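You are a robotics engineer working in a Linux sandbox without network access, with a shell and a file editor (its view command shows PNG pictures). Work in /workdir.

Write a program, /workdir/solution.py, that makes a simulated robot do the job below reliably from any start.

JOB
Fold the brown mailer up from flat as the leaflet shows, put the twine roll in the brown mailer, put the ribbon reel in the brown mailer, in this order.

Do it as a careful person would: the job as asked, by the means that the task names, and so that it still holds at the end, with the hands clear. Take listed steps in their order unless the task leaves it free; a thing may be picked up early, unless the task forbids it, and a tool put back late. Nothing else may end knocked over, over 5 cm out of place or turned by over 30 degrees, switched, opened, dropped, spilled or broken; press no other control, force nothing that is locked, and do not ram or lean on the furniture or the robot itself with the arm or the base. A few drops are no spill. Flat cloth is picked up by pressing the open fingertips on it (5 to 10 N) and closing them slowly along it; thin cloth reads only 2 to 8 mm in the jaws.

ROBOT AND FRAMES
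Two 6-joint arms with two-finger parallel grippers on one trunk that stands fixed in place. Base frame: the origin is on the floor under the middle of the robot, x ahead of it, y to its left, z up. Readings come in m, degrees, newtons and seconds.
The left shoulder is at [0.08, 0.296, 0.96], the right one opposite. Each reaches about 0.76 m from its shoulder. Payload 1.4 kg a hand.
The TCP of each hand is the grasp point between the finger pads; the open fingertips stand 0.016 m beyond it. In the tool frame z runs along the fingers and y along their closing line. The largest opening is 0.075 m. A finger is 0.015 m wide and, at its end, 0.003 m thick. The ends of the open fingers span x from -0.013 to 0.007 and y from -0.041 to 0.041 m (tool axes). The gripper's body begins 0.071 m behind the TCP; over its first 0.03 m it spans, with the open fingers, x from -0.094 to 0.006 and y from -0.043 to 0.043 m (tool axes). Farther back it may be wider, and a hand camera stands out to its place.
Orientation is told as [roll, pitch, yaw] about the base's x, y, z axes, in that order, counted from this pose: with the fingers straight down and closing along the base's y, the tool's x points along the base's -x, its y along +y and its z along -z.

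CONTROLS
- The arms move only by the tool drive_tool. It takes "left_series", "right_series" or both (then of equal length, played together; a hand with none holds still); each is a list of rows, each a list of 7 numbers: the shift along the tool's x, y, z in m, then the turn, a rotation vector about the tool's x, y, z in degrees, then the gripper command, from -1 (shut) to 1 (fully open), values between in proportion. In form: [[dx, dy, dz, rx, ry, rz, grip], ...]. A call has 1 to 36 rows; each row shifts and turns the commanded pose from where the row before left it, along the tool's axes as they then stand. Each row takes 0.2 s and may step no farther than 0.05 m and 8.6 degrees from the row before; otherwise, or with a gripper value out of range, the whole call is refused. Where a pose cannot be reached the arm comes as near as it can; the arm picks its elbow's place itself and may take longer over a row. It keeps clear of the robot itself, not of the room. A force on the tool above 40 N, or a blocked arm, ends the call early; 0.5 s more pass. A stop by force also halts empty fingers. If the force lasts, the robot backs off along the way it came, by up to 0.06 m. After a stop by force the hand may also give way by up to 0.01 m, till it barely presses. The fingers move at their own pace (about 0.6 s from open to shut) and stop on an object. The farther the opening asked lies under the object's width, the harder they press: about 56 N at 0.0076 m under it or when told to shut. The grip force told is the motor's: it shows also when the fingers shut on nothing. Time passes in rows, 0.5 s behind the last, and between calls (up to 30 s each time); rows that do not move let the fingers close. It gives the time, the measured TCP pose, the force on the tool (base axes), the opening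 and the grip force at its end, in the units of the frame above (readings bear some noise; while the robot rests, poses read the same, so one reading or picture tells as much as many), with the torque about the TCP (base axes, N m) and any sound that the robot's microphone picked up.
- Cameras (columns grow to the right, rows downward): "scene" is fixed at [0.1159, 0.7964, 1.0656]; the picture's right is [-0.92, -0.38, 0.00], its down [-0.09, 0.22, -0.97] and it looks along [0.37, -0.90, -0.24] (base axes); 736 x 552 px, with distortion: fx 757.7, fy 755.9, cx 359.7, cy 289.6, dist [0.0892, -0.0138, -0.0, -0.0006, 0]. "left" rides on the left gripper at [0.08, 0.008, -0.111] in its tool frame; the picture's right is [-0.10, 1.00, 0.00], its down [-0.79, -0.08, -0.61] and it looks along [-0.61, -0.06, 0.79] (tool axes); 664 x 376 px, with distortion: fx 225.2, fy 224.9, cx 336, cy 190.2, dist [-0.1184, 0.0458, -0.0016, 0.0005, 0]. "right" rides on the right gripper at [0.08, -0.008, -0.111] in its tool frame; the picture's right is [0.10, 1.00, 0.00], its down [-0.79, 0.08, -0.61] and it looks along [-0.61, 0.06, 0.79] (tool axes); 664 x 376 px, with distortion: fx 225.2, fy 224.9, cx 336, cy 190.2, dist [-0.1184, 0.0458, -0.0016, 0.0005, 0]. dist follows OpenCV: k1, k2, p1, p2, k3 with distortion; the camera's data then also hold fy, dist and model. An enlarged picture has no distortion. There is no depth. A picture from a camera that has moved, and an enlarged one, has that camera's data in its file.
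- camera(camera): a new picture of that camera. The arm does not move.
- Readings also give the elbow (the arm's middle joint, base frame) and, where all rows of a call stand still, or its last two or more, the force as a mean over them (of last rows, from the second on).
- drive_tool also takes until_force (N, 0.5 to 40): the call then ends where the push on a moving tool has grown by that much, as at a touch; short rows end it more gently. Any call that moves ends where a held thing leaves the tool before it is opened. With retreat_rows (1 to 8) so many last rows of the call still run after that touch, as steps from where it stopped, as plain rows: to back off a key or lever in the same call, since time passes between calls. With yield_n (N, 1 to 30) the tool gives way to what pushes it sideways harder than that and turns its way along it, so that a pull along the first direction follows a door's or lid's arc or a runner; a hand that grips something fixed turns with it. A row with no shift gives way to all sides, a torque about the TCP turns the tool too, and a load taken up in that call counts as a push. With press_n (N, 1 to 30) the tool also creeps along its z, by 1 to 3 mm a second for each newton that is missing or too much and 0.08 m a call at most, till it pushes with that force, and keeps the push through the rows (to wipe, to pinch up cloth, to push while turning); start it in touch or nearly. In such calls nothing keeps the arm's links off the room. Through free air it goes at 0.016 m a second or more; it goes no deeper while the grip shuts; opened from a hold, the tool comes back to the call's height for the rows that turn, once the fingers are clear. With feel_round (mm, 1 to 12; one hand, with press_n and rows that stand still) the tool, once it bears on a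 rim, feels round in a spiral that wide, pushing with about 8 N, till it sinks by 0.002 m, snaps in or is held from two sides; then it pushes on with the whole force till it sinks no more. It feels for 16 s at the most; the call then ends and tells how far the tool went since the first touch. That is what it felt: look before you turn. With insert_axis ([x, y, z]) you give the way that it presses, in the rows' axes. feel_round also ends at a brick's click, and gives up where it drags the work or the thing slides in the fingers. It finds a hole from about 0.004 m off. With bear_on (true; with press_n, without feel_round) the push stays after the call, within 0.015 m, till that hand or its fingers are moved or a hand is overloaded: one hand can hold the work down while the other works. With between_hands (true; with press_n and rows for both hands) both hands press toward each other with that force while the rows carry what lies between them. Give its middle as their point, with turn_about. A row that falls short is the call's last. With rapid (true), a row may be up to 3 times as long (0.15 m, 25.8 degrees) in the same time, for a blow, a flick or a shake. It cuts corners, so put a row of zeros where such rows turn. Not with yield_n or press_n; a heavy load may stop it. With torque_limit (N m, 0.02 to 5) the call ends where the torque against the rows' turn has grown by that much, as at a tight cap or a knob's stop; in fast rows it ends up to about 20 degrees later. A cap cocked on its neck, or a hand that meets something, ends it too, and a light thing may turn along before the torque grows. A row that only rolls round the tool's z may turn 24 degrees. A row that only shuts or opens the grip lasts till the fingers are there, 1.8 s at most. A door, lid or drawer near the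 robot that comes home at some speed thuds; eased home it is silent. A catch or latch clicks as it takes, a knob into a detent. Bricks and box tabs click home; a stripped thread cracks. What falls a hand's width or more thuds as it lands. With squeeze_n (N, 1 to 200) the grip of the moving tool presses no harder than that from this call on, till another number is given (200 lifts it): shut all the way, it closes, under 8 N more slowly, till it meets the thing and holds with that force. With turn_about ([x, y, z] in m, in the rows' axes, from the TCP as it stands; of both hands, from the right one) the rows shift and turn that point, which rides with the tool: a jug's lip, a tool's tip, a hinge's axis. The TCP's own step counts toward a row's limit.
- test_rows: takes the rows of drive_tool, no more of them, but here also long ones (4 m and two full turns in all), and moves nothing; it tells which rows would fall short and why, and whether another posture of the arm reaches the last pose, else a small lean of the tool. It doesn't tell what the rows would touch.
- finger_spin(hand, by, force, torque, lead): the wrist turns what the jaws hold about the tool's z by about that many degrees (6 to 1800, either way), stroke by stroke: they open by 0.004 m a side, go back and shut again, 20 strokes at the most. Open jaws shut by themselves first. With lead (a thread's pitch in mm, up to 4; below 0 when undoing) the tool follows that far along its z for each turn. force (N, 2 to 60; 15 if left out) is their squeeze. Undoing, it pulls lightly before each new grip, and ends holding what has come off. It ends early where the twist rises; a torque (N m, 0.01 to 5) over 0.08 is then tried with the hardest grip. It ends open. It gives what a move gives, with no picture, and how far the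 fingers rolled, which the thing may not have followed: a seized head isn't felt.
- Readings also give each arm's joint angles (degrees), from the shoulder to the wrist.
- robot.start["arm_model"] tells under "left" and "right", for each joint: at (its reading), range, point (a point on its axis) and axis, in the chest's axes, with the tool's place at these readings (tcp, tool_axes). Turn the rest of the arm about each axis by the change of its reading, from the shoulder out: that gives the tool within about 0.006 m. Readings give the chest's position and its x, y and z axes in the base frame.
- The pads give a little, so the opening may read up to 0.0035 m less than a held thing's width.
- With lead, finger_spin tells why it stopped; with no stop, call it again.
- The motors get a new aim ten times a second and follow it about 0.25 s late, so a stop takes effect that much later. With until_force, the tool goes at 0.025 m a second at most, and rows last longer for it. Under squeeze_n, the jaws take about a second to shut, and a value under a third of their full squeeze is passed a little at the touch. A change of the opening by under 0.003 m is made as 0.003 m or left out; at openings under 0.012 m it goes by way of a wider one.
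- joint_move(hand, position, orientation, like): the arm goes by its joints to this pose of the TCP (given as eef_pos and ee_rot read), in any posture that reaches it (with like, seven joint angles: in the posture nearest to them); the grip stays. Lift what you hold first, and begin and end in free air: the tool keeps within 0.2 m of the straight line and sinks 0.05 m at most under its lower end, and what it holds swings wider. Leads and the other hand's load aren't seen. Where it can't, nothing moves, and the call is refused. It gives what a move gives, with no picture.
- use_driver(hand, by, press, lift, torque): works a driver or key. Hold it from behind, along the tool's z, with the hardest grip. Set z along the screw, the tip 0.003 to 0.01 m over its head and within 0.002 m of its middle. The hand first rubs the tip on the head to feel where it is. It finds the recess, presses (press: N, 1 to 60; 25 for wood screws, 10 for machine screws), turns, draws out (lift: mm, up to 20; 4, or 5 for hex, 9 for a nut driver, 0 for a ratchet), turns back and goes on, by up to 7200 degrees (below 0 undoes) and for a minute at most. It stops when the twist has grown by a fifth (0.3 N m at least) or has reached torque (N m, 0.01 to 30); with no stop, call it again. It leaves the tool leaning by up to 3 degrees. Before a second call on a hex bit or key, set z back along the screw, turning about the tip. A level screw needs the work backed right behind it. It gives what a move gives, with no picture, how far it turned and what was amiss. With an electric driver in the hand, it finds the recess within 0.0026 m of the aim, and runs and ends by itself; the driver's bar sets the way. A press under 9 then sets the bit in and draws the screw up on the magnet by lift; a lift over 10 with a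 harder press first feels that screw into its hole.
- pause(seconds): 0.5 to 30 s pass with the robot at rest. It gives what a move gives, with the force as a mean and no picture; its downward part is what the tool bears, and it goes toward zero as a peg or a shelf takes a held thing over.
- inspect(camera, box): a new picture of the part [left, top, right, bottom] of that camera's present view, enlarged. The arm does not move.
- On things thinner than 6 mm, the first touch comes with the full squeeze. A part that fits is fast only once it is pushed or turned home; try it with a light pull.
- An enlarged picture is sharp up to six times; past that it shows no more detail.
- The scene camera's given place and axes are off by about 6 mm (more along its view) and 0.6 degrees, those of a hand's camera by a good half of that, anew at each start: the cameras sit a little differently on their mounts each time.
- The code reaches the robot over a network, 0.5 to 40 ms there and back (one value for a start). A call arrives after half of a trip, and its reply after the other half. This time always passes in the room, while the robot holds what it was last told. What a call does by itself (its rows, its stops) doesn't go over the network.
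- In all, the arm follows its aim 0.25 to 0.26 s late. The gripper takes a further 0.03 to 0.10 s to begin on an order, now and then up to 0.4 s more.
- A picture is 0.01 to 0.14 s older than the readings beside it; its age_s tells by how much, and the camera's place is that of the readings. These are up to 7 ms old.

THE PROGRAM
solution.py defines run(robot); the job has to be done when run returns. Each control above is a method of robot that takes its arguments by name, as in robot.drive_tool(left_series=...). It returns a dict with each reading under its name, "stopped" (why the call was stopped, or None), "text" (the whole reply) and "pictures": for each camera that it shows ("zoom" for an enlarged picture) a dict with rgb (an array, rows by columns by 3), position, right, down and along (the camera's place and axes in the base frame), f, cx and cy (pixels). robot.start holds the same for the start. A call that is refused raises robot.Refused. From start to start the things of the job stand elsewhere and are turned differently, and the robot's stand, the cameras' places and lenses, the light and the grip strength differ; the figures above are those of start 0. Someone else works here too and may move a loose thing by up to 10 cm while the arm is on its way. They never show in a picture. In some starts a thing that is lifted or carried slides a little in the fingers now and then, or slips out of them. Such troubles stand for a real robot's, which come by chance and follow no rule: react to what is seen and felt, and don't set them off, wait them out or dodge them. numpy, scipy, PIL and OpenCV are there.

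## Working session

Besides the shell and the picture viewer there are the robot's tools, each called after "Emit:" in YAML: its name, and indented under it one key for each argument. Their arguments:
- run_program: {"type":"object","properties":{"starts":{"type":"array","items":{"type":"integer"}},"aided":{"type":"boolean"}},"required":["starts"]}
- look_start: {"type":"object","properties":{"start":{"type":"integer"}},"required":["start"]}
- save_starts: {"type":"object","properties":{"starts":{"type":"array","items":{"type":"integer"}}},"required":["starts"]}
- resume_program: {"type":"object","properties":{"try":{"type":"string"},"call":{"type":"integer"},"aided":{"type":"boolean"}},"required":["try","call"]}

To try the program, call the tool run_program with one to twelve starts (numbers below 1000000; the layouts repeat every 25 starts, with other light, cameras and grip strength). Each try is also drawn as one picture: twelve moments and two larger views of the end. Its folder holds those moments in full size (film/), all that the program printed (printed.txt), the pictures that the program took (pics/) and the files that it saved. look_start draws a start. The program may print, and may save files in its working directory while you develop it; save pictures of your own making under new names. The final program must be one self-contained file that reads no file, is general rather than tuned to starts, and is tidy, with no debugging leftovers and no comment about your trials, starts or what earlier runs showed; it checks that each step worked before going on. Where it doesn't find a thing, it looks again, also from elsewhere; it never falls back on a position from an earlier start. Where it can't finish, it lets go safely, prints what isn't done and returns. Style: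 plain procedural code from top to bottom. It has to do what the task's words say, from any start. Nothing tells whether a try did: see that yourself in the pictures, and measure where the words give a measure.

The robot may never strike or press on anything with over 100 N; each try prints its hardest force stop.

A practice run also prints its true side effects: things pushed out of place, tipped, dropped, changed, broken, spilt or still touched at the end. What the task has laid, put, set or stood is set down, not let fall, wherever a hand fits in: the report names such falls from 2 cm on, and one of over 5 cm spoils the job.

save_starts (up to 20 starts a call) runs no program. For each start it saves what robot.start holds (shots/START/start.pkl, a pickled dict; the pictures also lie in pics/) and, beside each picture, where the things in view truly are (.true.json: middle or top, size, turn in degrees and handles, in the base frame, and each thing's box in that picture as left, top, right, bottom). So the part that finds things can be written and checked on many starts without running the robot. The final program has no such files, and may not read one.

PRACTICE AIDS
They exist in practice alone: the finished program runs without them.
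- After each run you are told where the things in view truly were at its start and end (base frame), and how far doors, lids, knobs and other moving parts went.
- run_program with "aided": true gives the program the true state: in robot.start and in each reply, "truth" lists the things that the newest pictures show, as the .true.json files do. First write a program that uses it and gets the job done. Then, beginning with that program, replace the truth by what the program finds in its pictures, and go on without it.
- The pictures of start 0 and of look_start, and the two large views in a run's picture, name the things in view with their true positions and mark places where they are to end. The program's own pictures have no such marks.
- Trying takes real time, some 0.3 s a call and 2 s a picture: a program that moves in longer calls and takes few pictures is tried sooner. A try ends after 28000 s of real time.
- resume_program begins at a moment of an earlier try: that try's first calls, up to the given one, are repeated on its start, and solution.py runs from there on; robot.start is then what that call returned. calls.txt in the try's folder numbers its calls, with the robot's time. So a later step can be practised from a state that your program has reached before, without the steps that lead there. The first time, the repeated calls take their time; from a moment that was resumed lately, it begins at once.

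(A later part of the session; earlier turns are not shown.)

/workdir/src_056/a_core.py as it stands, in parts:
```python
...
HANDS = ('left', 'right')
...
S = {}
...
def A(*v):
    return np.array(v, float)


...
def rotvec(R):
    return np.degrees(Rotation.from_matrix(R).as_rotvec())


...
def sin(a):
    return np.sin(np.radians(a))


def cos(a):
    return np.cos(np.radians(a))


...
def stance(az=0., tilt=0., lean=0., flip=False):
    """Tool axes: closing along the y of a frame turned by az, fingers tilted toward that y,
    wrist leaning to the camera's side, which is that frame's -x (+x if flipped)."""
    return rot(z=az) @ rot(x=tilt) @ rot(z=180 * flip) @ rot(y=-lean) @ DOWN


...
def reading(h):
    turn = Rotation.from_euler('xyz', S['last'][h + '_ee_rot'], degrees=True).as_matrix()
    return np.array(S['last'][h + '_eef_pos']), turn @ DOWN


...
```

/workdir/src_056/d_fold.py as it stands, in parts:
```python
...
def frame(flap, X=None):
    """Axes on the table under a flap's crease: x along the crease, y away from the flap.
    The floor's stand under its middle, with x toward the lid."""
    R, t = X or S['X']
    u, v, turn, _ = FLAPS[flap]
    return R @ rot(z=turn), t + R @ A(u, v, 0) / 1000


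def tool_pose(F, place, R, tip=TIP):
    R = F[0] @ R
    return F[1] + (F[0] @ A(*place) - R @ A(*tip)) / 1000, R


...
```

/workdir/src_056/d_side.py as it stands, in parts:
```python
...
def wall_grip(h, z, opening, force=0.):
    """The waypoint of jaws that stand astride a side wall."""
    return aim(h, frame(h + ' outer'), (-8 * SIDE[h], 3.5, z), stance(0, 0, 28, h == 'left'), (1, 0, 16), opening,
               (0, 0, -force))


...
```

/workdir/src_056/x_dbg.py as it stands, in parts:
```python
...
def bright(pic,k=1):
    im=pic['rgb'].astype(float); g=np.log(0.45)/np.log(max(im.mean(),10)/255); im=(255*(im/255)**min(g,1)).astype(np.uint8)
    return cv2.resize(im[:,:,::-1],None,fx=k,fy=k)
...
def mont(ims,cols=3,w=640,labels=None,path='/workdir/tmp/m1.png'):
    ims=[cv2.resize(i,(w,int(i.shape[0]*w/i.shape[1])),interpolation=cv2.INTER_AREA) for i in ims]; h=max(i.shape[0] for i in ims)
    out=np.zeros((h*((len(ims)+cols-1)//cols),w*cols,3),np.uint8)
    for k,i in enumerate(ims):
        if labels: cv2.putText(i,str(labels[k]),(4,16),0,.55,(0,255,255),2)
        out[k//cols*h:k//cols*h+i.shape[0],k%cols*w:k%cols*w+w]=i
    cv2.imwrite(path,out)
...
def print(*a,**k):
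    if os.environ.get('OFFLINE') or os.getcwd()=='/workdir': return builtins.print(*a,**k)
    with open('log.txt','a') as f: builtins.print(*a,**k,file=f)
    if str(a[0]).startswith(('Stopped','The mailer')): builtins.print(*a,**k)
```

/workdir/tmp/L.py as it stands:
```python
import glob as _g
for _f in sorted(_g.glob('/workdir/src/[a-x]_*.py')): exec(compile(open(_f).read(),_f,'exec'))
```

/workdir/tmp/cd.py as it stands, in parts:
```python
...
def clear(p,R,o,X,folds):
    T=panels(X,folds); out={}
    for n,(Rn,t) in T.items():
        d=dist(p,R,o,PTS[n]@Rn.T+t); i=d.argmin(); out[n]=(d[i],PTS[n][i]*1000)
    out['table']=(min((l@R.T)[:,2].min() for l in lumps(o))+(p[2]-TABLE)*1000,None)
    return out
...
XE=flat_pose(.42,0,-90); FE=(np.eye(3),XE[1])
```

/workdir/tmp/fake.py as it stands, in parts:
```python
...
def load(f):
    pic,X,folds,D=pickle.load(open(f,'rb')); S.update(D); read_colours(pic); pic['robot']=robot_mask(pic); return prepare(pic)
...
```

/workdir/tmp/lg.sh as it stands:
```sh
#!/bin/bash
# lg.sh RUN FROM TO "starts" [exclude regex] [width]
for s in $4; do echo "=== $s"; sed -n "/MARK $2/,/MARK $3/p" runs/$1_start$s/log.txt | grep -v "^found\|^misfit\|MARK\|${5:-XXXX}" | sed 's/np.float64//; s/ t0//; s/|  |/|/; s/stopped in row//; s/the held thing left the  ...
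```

```bash
cd /workdir && cat > tmp/t70.py <<'E'
exec(open('tmp/L.py').read())
ims=[]
for n in (38,39,40,41):
    pic,X,f,st=pickle.load(open(f'runs/056_start10/v{n:03d}.pkl','rb')); ims.append(bright(pic,1.4))
mont(ims,2,900)
E
python3 tmp/t70.py
```

```text
(no output)
```

View /workdir/tmp/m1.png

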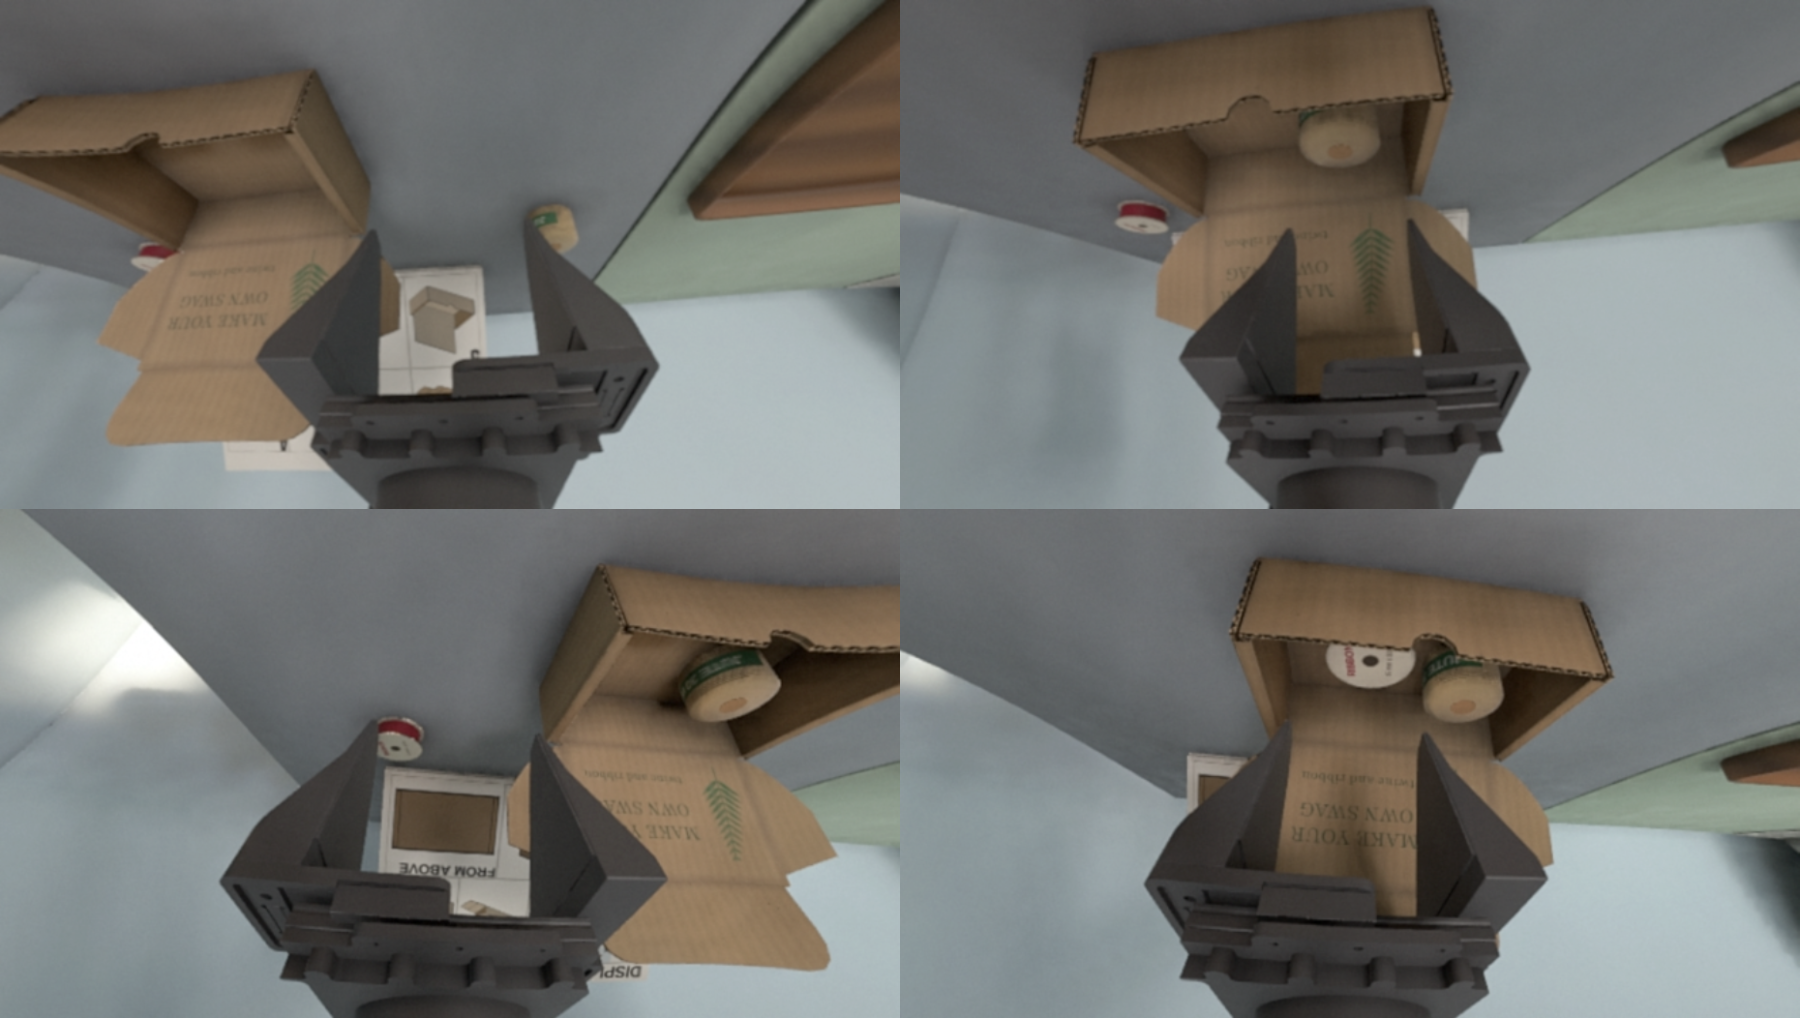

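```bash
cd /workdir && cat > tmp/t71.py <<'E'
exec(open('tmp/cd.py').read())
for s in (21,14,10):
    D,_=pickle.load(open(f'runs/056_start{s}/clamped.pkl','rb')); S.update(D)
    way=S['pins']['left']; print(s,'clamp ear',np.round((way[0][0]-way[1][0])*1000),np.round(np.linalg.norm(way[0][0]-way[1][0])*1000),np.round(rotvec(way[1][1].T@way[0][1])), 'vs reading',np.round(np.linalg.norm(way[0][0]-reading('left')[0])*1000))
    D,_=pickle.load(open(f'runs/056_start{s}/ears.pkl','rb')); S.update(D)
    way=S['pins']['right']; print(s,'hold',np.round((way[0][0]-way[1][0])*1000),np.round(np.linalg.norm(way[0][0]-way[1][0])*1000),np.round(rotvec(way[1][1].T@way[0][1])))
    a,b=wall_grip('right',12,0,18),wall_grip('right',12,0); print(' wall',np.round((a[0]-b[0])*1000),np.round(rotvec(b[1].T@a[1])))
S['X']=XE; h='right'; F=frame(h+' outer'); flip=False
for B,Fr in ((87,84),(90,92)):
  base={'front':Fr,'back':B,'lid':2,'tuck':28,**{f'{k} {e} ear':90 for k in HANDS for e in ('front','back')},'left inner':15,'right inner':15}
  def show(tag,p,R,o,folds):
    c=clear(p,R,o,XE,{**base,**folds}); print(B,tag,{k:round(v[0]) for k,v in c.items() if v[0]<8 and k not in ('right outer','right top','right inner','base','table','right front ear','right back ear')})
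  for lean,along in ((33,-10),):
    for tilt in (4,-8,-16):
      outer=2; crease=A(along,-53.1*cos(outer),1.5+53.1*sin(outer)); place=crease-2*A(0,-sin(tilt),cos(tilt))-1.5*A(0,cos(tilt),sin(tilt))
      show(f'roll {lean} {along} {tilt}',*tool_pose(F,place,stance(0,tilt,lean,flip),(1,-1.5,16)),3,{})
    for tilt,outer in ((-8,42),(0,28)):
      crease=A(along,-53.1*cos(outer),1.5+53.1*sin(outer))
      show(f'lift {lean} {along} {tilt} {outer}',*tool_pose(F,crease,stance(0,tilt,lean,flip),(1,-1.5,16)),3,{})
    for z,al in ((38,-10),(100,-10),(100,-35)): show(f'off {z} {al}',*tool_pose(F,(al,-47,z),stance(0,0,lean,flip),(1,0,16)),34,{})
  for lean,along in ((33,-7),):
    for y,z,tilt,o in ((-22,37,58,75),(-2,39,58,75),(-2,38,56,52),(-2,37,38,44),(-2,36,19,35),(-2,34,0,27),(-2,24,0,26)):
      show(f'side {z} {tilt}',*tool_pose(F,(along,y,z),stance(0,tilt,lean,flip),(1,-o/2,16)),o,{})
    for z,o,al in ((6,9,0),(16,32,0),(60,32,-15),(90,32,-25)):
      show(f'grip {lean} {along} {z}',*tool_pose(F,(along+al,3.5,z),stance(0,0,lean,flip),(1,0,16)),o,{})
E
python3 tmp/t71.py
```

```text
21 clamp ear [-87.  48. -65.] 119.0 [-5. 20.  7.] vs reading 110.0
21 hold [-94. -69. -67.] 134.0 [17. 18. -4.]
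 wall [-63. -35. -46.] [ 7. 13. -4.]
14 clamp ear [-96.  46. -78.] 132.0 [-2. 23.  5.] vs reading 125.0
14 hold [-95. -72. -79.] 142.0 [17. 18. -6.]
 wall [-63. -36. -55.] [ 7. 13. -4.]
10 clamp ear [-90.  44. -70.] 122.0 [-4. 21.  6.] vs reading 117.0
10 hold [-91. -73. -76.] 139.0 [15. 19. -5.]
 wall [-62. -37. -53.] [ 6. 14. -4.]
87 roll 33 -10 4 {'right wing': 6}
87 roll 33 -10 -8 {'right wing': 3}
87 roll 33 -10 -16 {'front': 3, 'right wing': 3}
87 lift 33 -10 -8 42 {'right wing': 6}
87 lift 33 -10 0 28 {'right wing': 8}
87 off 38 -10 {}
87 off 100 -10 {}
87 off 100 -35 {}
87 side 37 58 {}
87 side 39 58 {}
87 side 38 56 {}
87 side 37 38 {}
87 side 36 19 {'lid': 7, 'tuck': 3}
87 side 34 0 {'lid': 4, 'right wing': 6}
87 side 24 0 {'lid': 3, 'right wing': 3}
87 grip 33 -7 6 {'lid': 3, 'right wing': 3}
87 grip 33 -7 16 {'lid': 3, 'right wing': 3}
87 grip 33 -7 60 {'tuck': 4}
87 grip 33 -7 90 {}
90 roll 33 -10 4 {'right wing': 6}
90 roll 33 -10 -8 {'right wing': 2}
90 roll 33 -10 -16 {'front': 6, 'right wing': 2}
90 lift 33 -10 -8 42 {'right wing': 2}
90 lift 33 -10 0 28 {'right wing': 3}
90 off 38 -10 {'right wing': 6}
90 off 100 -10 {}
90 off 100 -35 {}
90 side 37 58 {}
90 side 39 58 {}
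90 side 38 56 {}
90 side 37 38 {}
90 side 36 19 {'lid': 1, 'tuck': 2, 'right wing': 5}
90 side 34 0 {'lid': 2, 'right wing': 1}
90 side 24 0 {'lid': 2, 'right wing': 3}
90 grip 33 -7 6 {'front': 4, 'lid': 2, 'right wing': 2}
90 grip 33 -7 16 {'lid': 2, 'right wing': 2}
90 grip 33 -7 60 {'tuck': 3}
90 grip 33 -7 90 {'tuck': 5}
```

```bash
cd /workdir && grep -n "MARK clamped" runs/056_start21/log.txt; grep -n -i "held\|block" runs/056_start21/calls.txt | head; sed -n 470,480p runs/056_start21/calls.txt | cut -c1-250; cat runs/056_start21/printed.txt | head; grep -c CUT runs/056_start*/log.txt | tr '\n' ' '; grep -h CUT runs/056_start*/log.txt | sed 's/row [0-9]*//' | cut -c1-70 | sort | uniq -c
```

```text
149:== MARK clamped call 488 t 817.4
470 787.3 s drive_tool
471 788.0 s drive_tool
472 790.8 s drive_tool
473 791.5 s drive_tool
474 792.5 s pause
475 793.5 s pause
476 793.5 s camera
477 794.3 s drive_tool
478 796.0 s drive_tool
479 796.9 s drive_tool
480 798.8 s drive_tool
Stopped, because the tab of the right wall is not in its slot. Not done: fold the mailer, put the twine roll in the mailer, put the ribbon reel in the mailer.
runs/056_start0/log.txt:0 runs/056_start1/log.txt:2 runs/056_start10/log.txt:0 runs/056_start14/log.txt:2 runs/056_start18/log.txt:0 runs/056_start19/log.txt:0 runs/056_start2/log.txt:0 runs/056_start21/log.txt:8 runs/056_start23/log.txt:0 runs/056_start4/log.txt:13 runs/056_start5/log.txt:0 runs/056_start6/log.txt:3       1 CUT None ['n:  (row 1: the arm is stretched; short by 0.01 m and 1.0 d
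      1 CUT None ['n:  (row 1: the arm is stretched; short by 0.017 m and 0.0 
      1 CUT None ['n:  (row 1: the arm is stretched; short by 0.017 m and 2.0 
      1 CUT None ['n:  (row 1: the arm is stretched; short by 0.02 m and 0.0 d
      1 CUT None ['n:  (row 1: the arm is stretched; short by 0.026 m and 4.0 
      1 CUT None ['n:  (row 1: the arm is stretched; short by 0.027 m and 4.0 
      1 CUT None ['n:  (row 1: the arm is stretched; short by 0.028 m and 2.0 
      1 CUT None ['n:  (row 1: the arm is stretched; short by 0.029 m and 0.0 
      1 CUT None ['n:  (row 1: the arm is stretched; short by 0.029 m and 1.0 
      1 CUT None ['n:  (row 1: the arm is stretched; short by 0.033 m and 0.0 
      1 CUT None ['n:  (row 6: the arm is stretched; short by 0.006 m and 0.0 
      1 CUT None ['n:  (row 7: the arm is stretched; short by 0.008 m and 0.0 
      1 CUT None ['n:  (row 8: the arm is stretched; short by 0.004 m and 0.0 
      2 CUT stopped in  (left hand): the arm was blocked (hand on something  [
      2 CUT stopped in  (left hand): the arm was blocked (hand on something o 
      5 CUT stopped in  (left hand): the arm was blocked; the commanded pose [
      6 CUT stopped in  (right hand): the held thing left the tool; the comma 
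```

```bash
cd /workdir && tmp/lg.sh 056 station ajar "0" "swing\|SEE\|under\|raised\|unpin\|hold\|over\|around\|pinched\|dragged\|let go" 120 | head -70; grep -h "  top" runs/056_start{1,5,6,23}/log.txt | cut -c1-100 | head -40
```

```text
=== 0
ajar front ((52.0), 12, 1) 10
 press | l:[59,16,0] f[0,3,20]
 top 63.0 40.0 | F3 | M[0,-2,-1] y0 l:[55,20,-4] f[-6,7,17]
cracked 63.0 | 
 press | M[-1,-2,-1] y1 l:[59,15,-1] f[-3,4,18]
 top 62.4 36.4 | F12 | M[-1,-2,0] y1 l:[56,12,-5] f[1,-4,17]
cracked 62.4 | M[0,8,0] y2 
 press | l:[59,16,0] f[1,3,19]
 top 58.0 47.9 | F45 | M[-1,-2,-1] y-0 l:[57,6,0] f[-3,-1,16]
cracked 58.0 | F18 | 
ajar tuck (0, 0, 0) 13
 press | M[-5,-1,0] y0 r:[-3,20,-1] f[1,1,17]
 top 69.4 43.4 | M[-5,2,0] y0 r:[-2,30,-5] f[3,1,15]
cracked 69.4 | M[-5,1,0] y-1 
 press | M[-4,-3,0] y-0 r:[-2,20,-1] f[3,1,17]
 top 65.0 49.8 | tuck11 | M[-4,1,-1] y-0 r:[-1,22,-3] f[-2,1,15]
cracked 65.0 | M[-4,-2,0] y-0 
 press | M[-5,-4,0] y-0 r:[-3,20,-1] f[1,0,16]
 top 65.5 40.6 | tuck14 | r:[-3,21,-6] f[-7,-3,17]
cracked 65.5 | M[-4,-9,0] y-0 
grasp left (-30, 12, 1) 6
grasp left (30, 0, 0) 8
aside twine roll [0.37 0.33] [0.45 0.41] [0.056]
sight twine roll 1.0 [370.2 330.44] true[371, 328, 19] tilt0
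gripped twine roll w49.0 true[370, 326, 19] tilt0 | M[-5,0,-1] y-0 l:[-2,-2,25] f[-1,0,0]
sight twine roll 1.0 [452.71 408.11] true[454, 403, 19] tilt0
 press | M[-2,3,0] y-0 r:[-25,10,-2] f[1,1,19]
 top 58.0 52.4 | rt6 ri31 | M[2,2,0] y1 r:[-21,6,0] f[2,-3,19]
cracked 58.0 | rt1 ri9 | M[-4,3,0] y-0 
 press | M[-2,3,0] y-0 r:[-23,10,-1] f[-1,0,20]
 top 58.8 50.7 | rt4 ri42 | M[2,3,0] y-0 r:[-22,6,0] f[1,-2,19]
cracked 58.8 | rt0 ri16 | M[-1,3,0] y-0 
 press | M[3,0,0] y1 l:[22,16,-1] f[0,4,19]
 top 58.2 52.9 | lt9 li27 | l:[19,10,0] f[2,-5,18]
cracked 58.2 | lt1 li7 | M[7,1,0] y2 
 press | M[3,0,0] y0 l:[22,17,-1] f[-1,3,19]
 top 57.7 50.4 | lt3 li45 | M[1,-2,0] y0 l:[18,9,0] f[2,-6,17]
cracked 57.7 | lt-0 li18 | M[7,-1,0] y0 
  top 65.0 53.2 | F14 | M[-3,1,0] y0 t0  l:[54,11,-2] f[4,-9,19]
  top 60.8 47.9 | F47 | M[-1,2,-1] y-0 t0  l:[54,8,-1] f[-7,5,17]
  top 65.9 54.0 | tuck15 | M[-2,-2,0] y-1 t0  r:[-2,25,-4] f[-3,-5,17]
  top 61.9 45.4 | tuck47 | M[-2,-8,0] y-1 t0  r:[-2,20,-5] f[-1,-3,13]
  top 60.6 52.6 | rt8 ri28 | M[2,-1,0] y-0 t0  r:[-21,10,-1] f[-3,-6,20]
  top 57.8 50.9 | rt4 ri41 | M[1,-5,0] y1 t0  r:[-22,9,0] f[-5,-6,20]
  top 64.8 52.1 | lt10 li26 | M[-2,-1,0] y-0 t0  l:[20,9,-2] f[-1,-2,18]
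  top 63.1 49.2 | lt3 li41 | M[0,-3,0] y-1 t0  l:[21,9,-2] f[-2,1,13]
  top 63.8 36.8 | F13 | M[-2,-1,-1] y0 t0  l:[29,14,-7] f[7,-9,18]
  top 60.9 48.2 | F44 |   l:[29,6,-3] f[-4,4,17]
  top 61.5 37.5 | tuck7 | M[-3,1,0] y-0 t0  r:[-3,24,-5] f[-3,-4,13]
  top 60.8 49.0 | tuck44 | M[-3,-1,0] y0 t0  r:[-1,16,-2] f[-5,-6,15]
  top 61.5 52.4 | rt8 ri29 | M[2,-1,0] y1 t0  r:[-22,11,0] f[4,3,16]
  top 55.4 49.6 | rt3 ri42 | M[3,0,0] y0 t0  r:[-22,7,2] f[4,0,15]
  top 65.1 55.4 | lt14 li24 | M[-2,1,0] y1 t0  l:[22,11,-2] f[-1,-4,17]
  top 60.2 47.0 | li40 | M[-2,1,0] y0 t0  l:[21,5,-2] f[1,-7,19]
  top 66.7 56.1 | F13 | M[3,1,-1] y0 t0  r:[-28,15,-1] f[-5,-6,20]
  top 64.7 54.1 | F49 |   r:[-27,14,-1] f[3,-1,16]
  top 66.0 33.7 | tuck17 | M[4,2,0] y0 t0  l:[20,27,-8] f[9,-5,17]
  top 63.8 56.1 | rt14 ri23 |   r:[-21,15,0] f[-4,-6,20]
  top 64.7 55.0 | rt10 ri31 |   r:[-20,13,0] f[-4,-4,20]
  top 64.9 56.1 | lt13 li25 | M[-2,1,0] y0 t0  l:[18,13,-1] f[-2,0,16]
  top 63.6 54.3 | lt11 li34 |   l:[21,13,-2] f[3,-6,19]
  top 62.9 50.4 | lt2 li44 |   l:[19,11,-2] f[-2,4,17]
  top 66.9 57.8 | F27 |   r:[-30,14,0] f[-5,-4,21]
  top 63.8 54.3 | F50 | M[2,1,-1] y-0 t0  r:[-30,13,0] f[-6,-6,20]
  top 64.2 49.0 | tuck16 |   l:[2,22,-4] f[3,-6,17]
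  top 65.7 58.5 | rt13 ri28 |   r:[-21,14,1] f[0,-6,11]
  top 66.1 58.5 | rt10 ri39 |   r:[-21,15,1] f[-3,-3,22]
  top 61.9 52.1 | B66 lt5 li32 | M[-2,1,0] y-0 t0  l:[21,9,-2] f[2,-4,19]
  top 63.5 46.7 | li43 |   l:[21,10,-2] f[-2,2,16]
```

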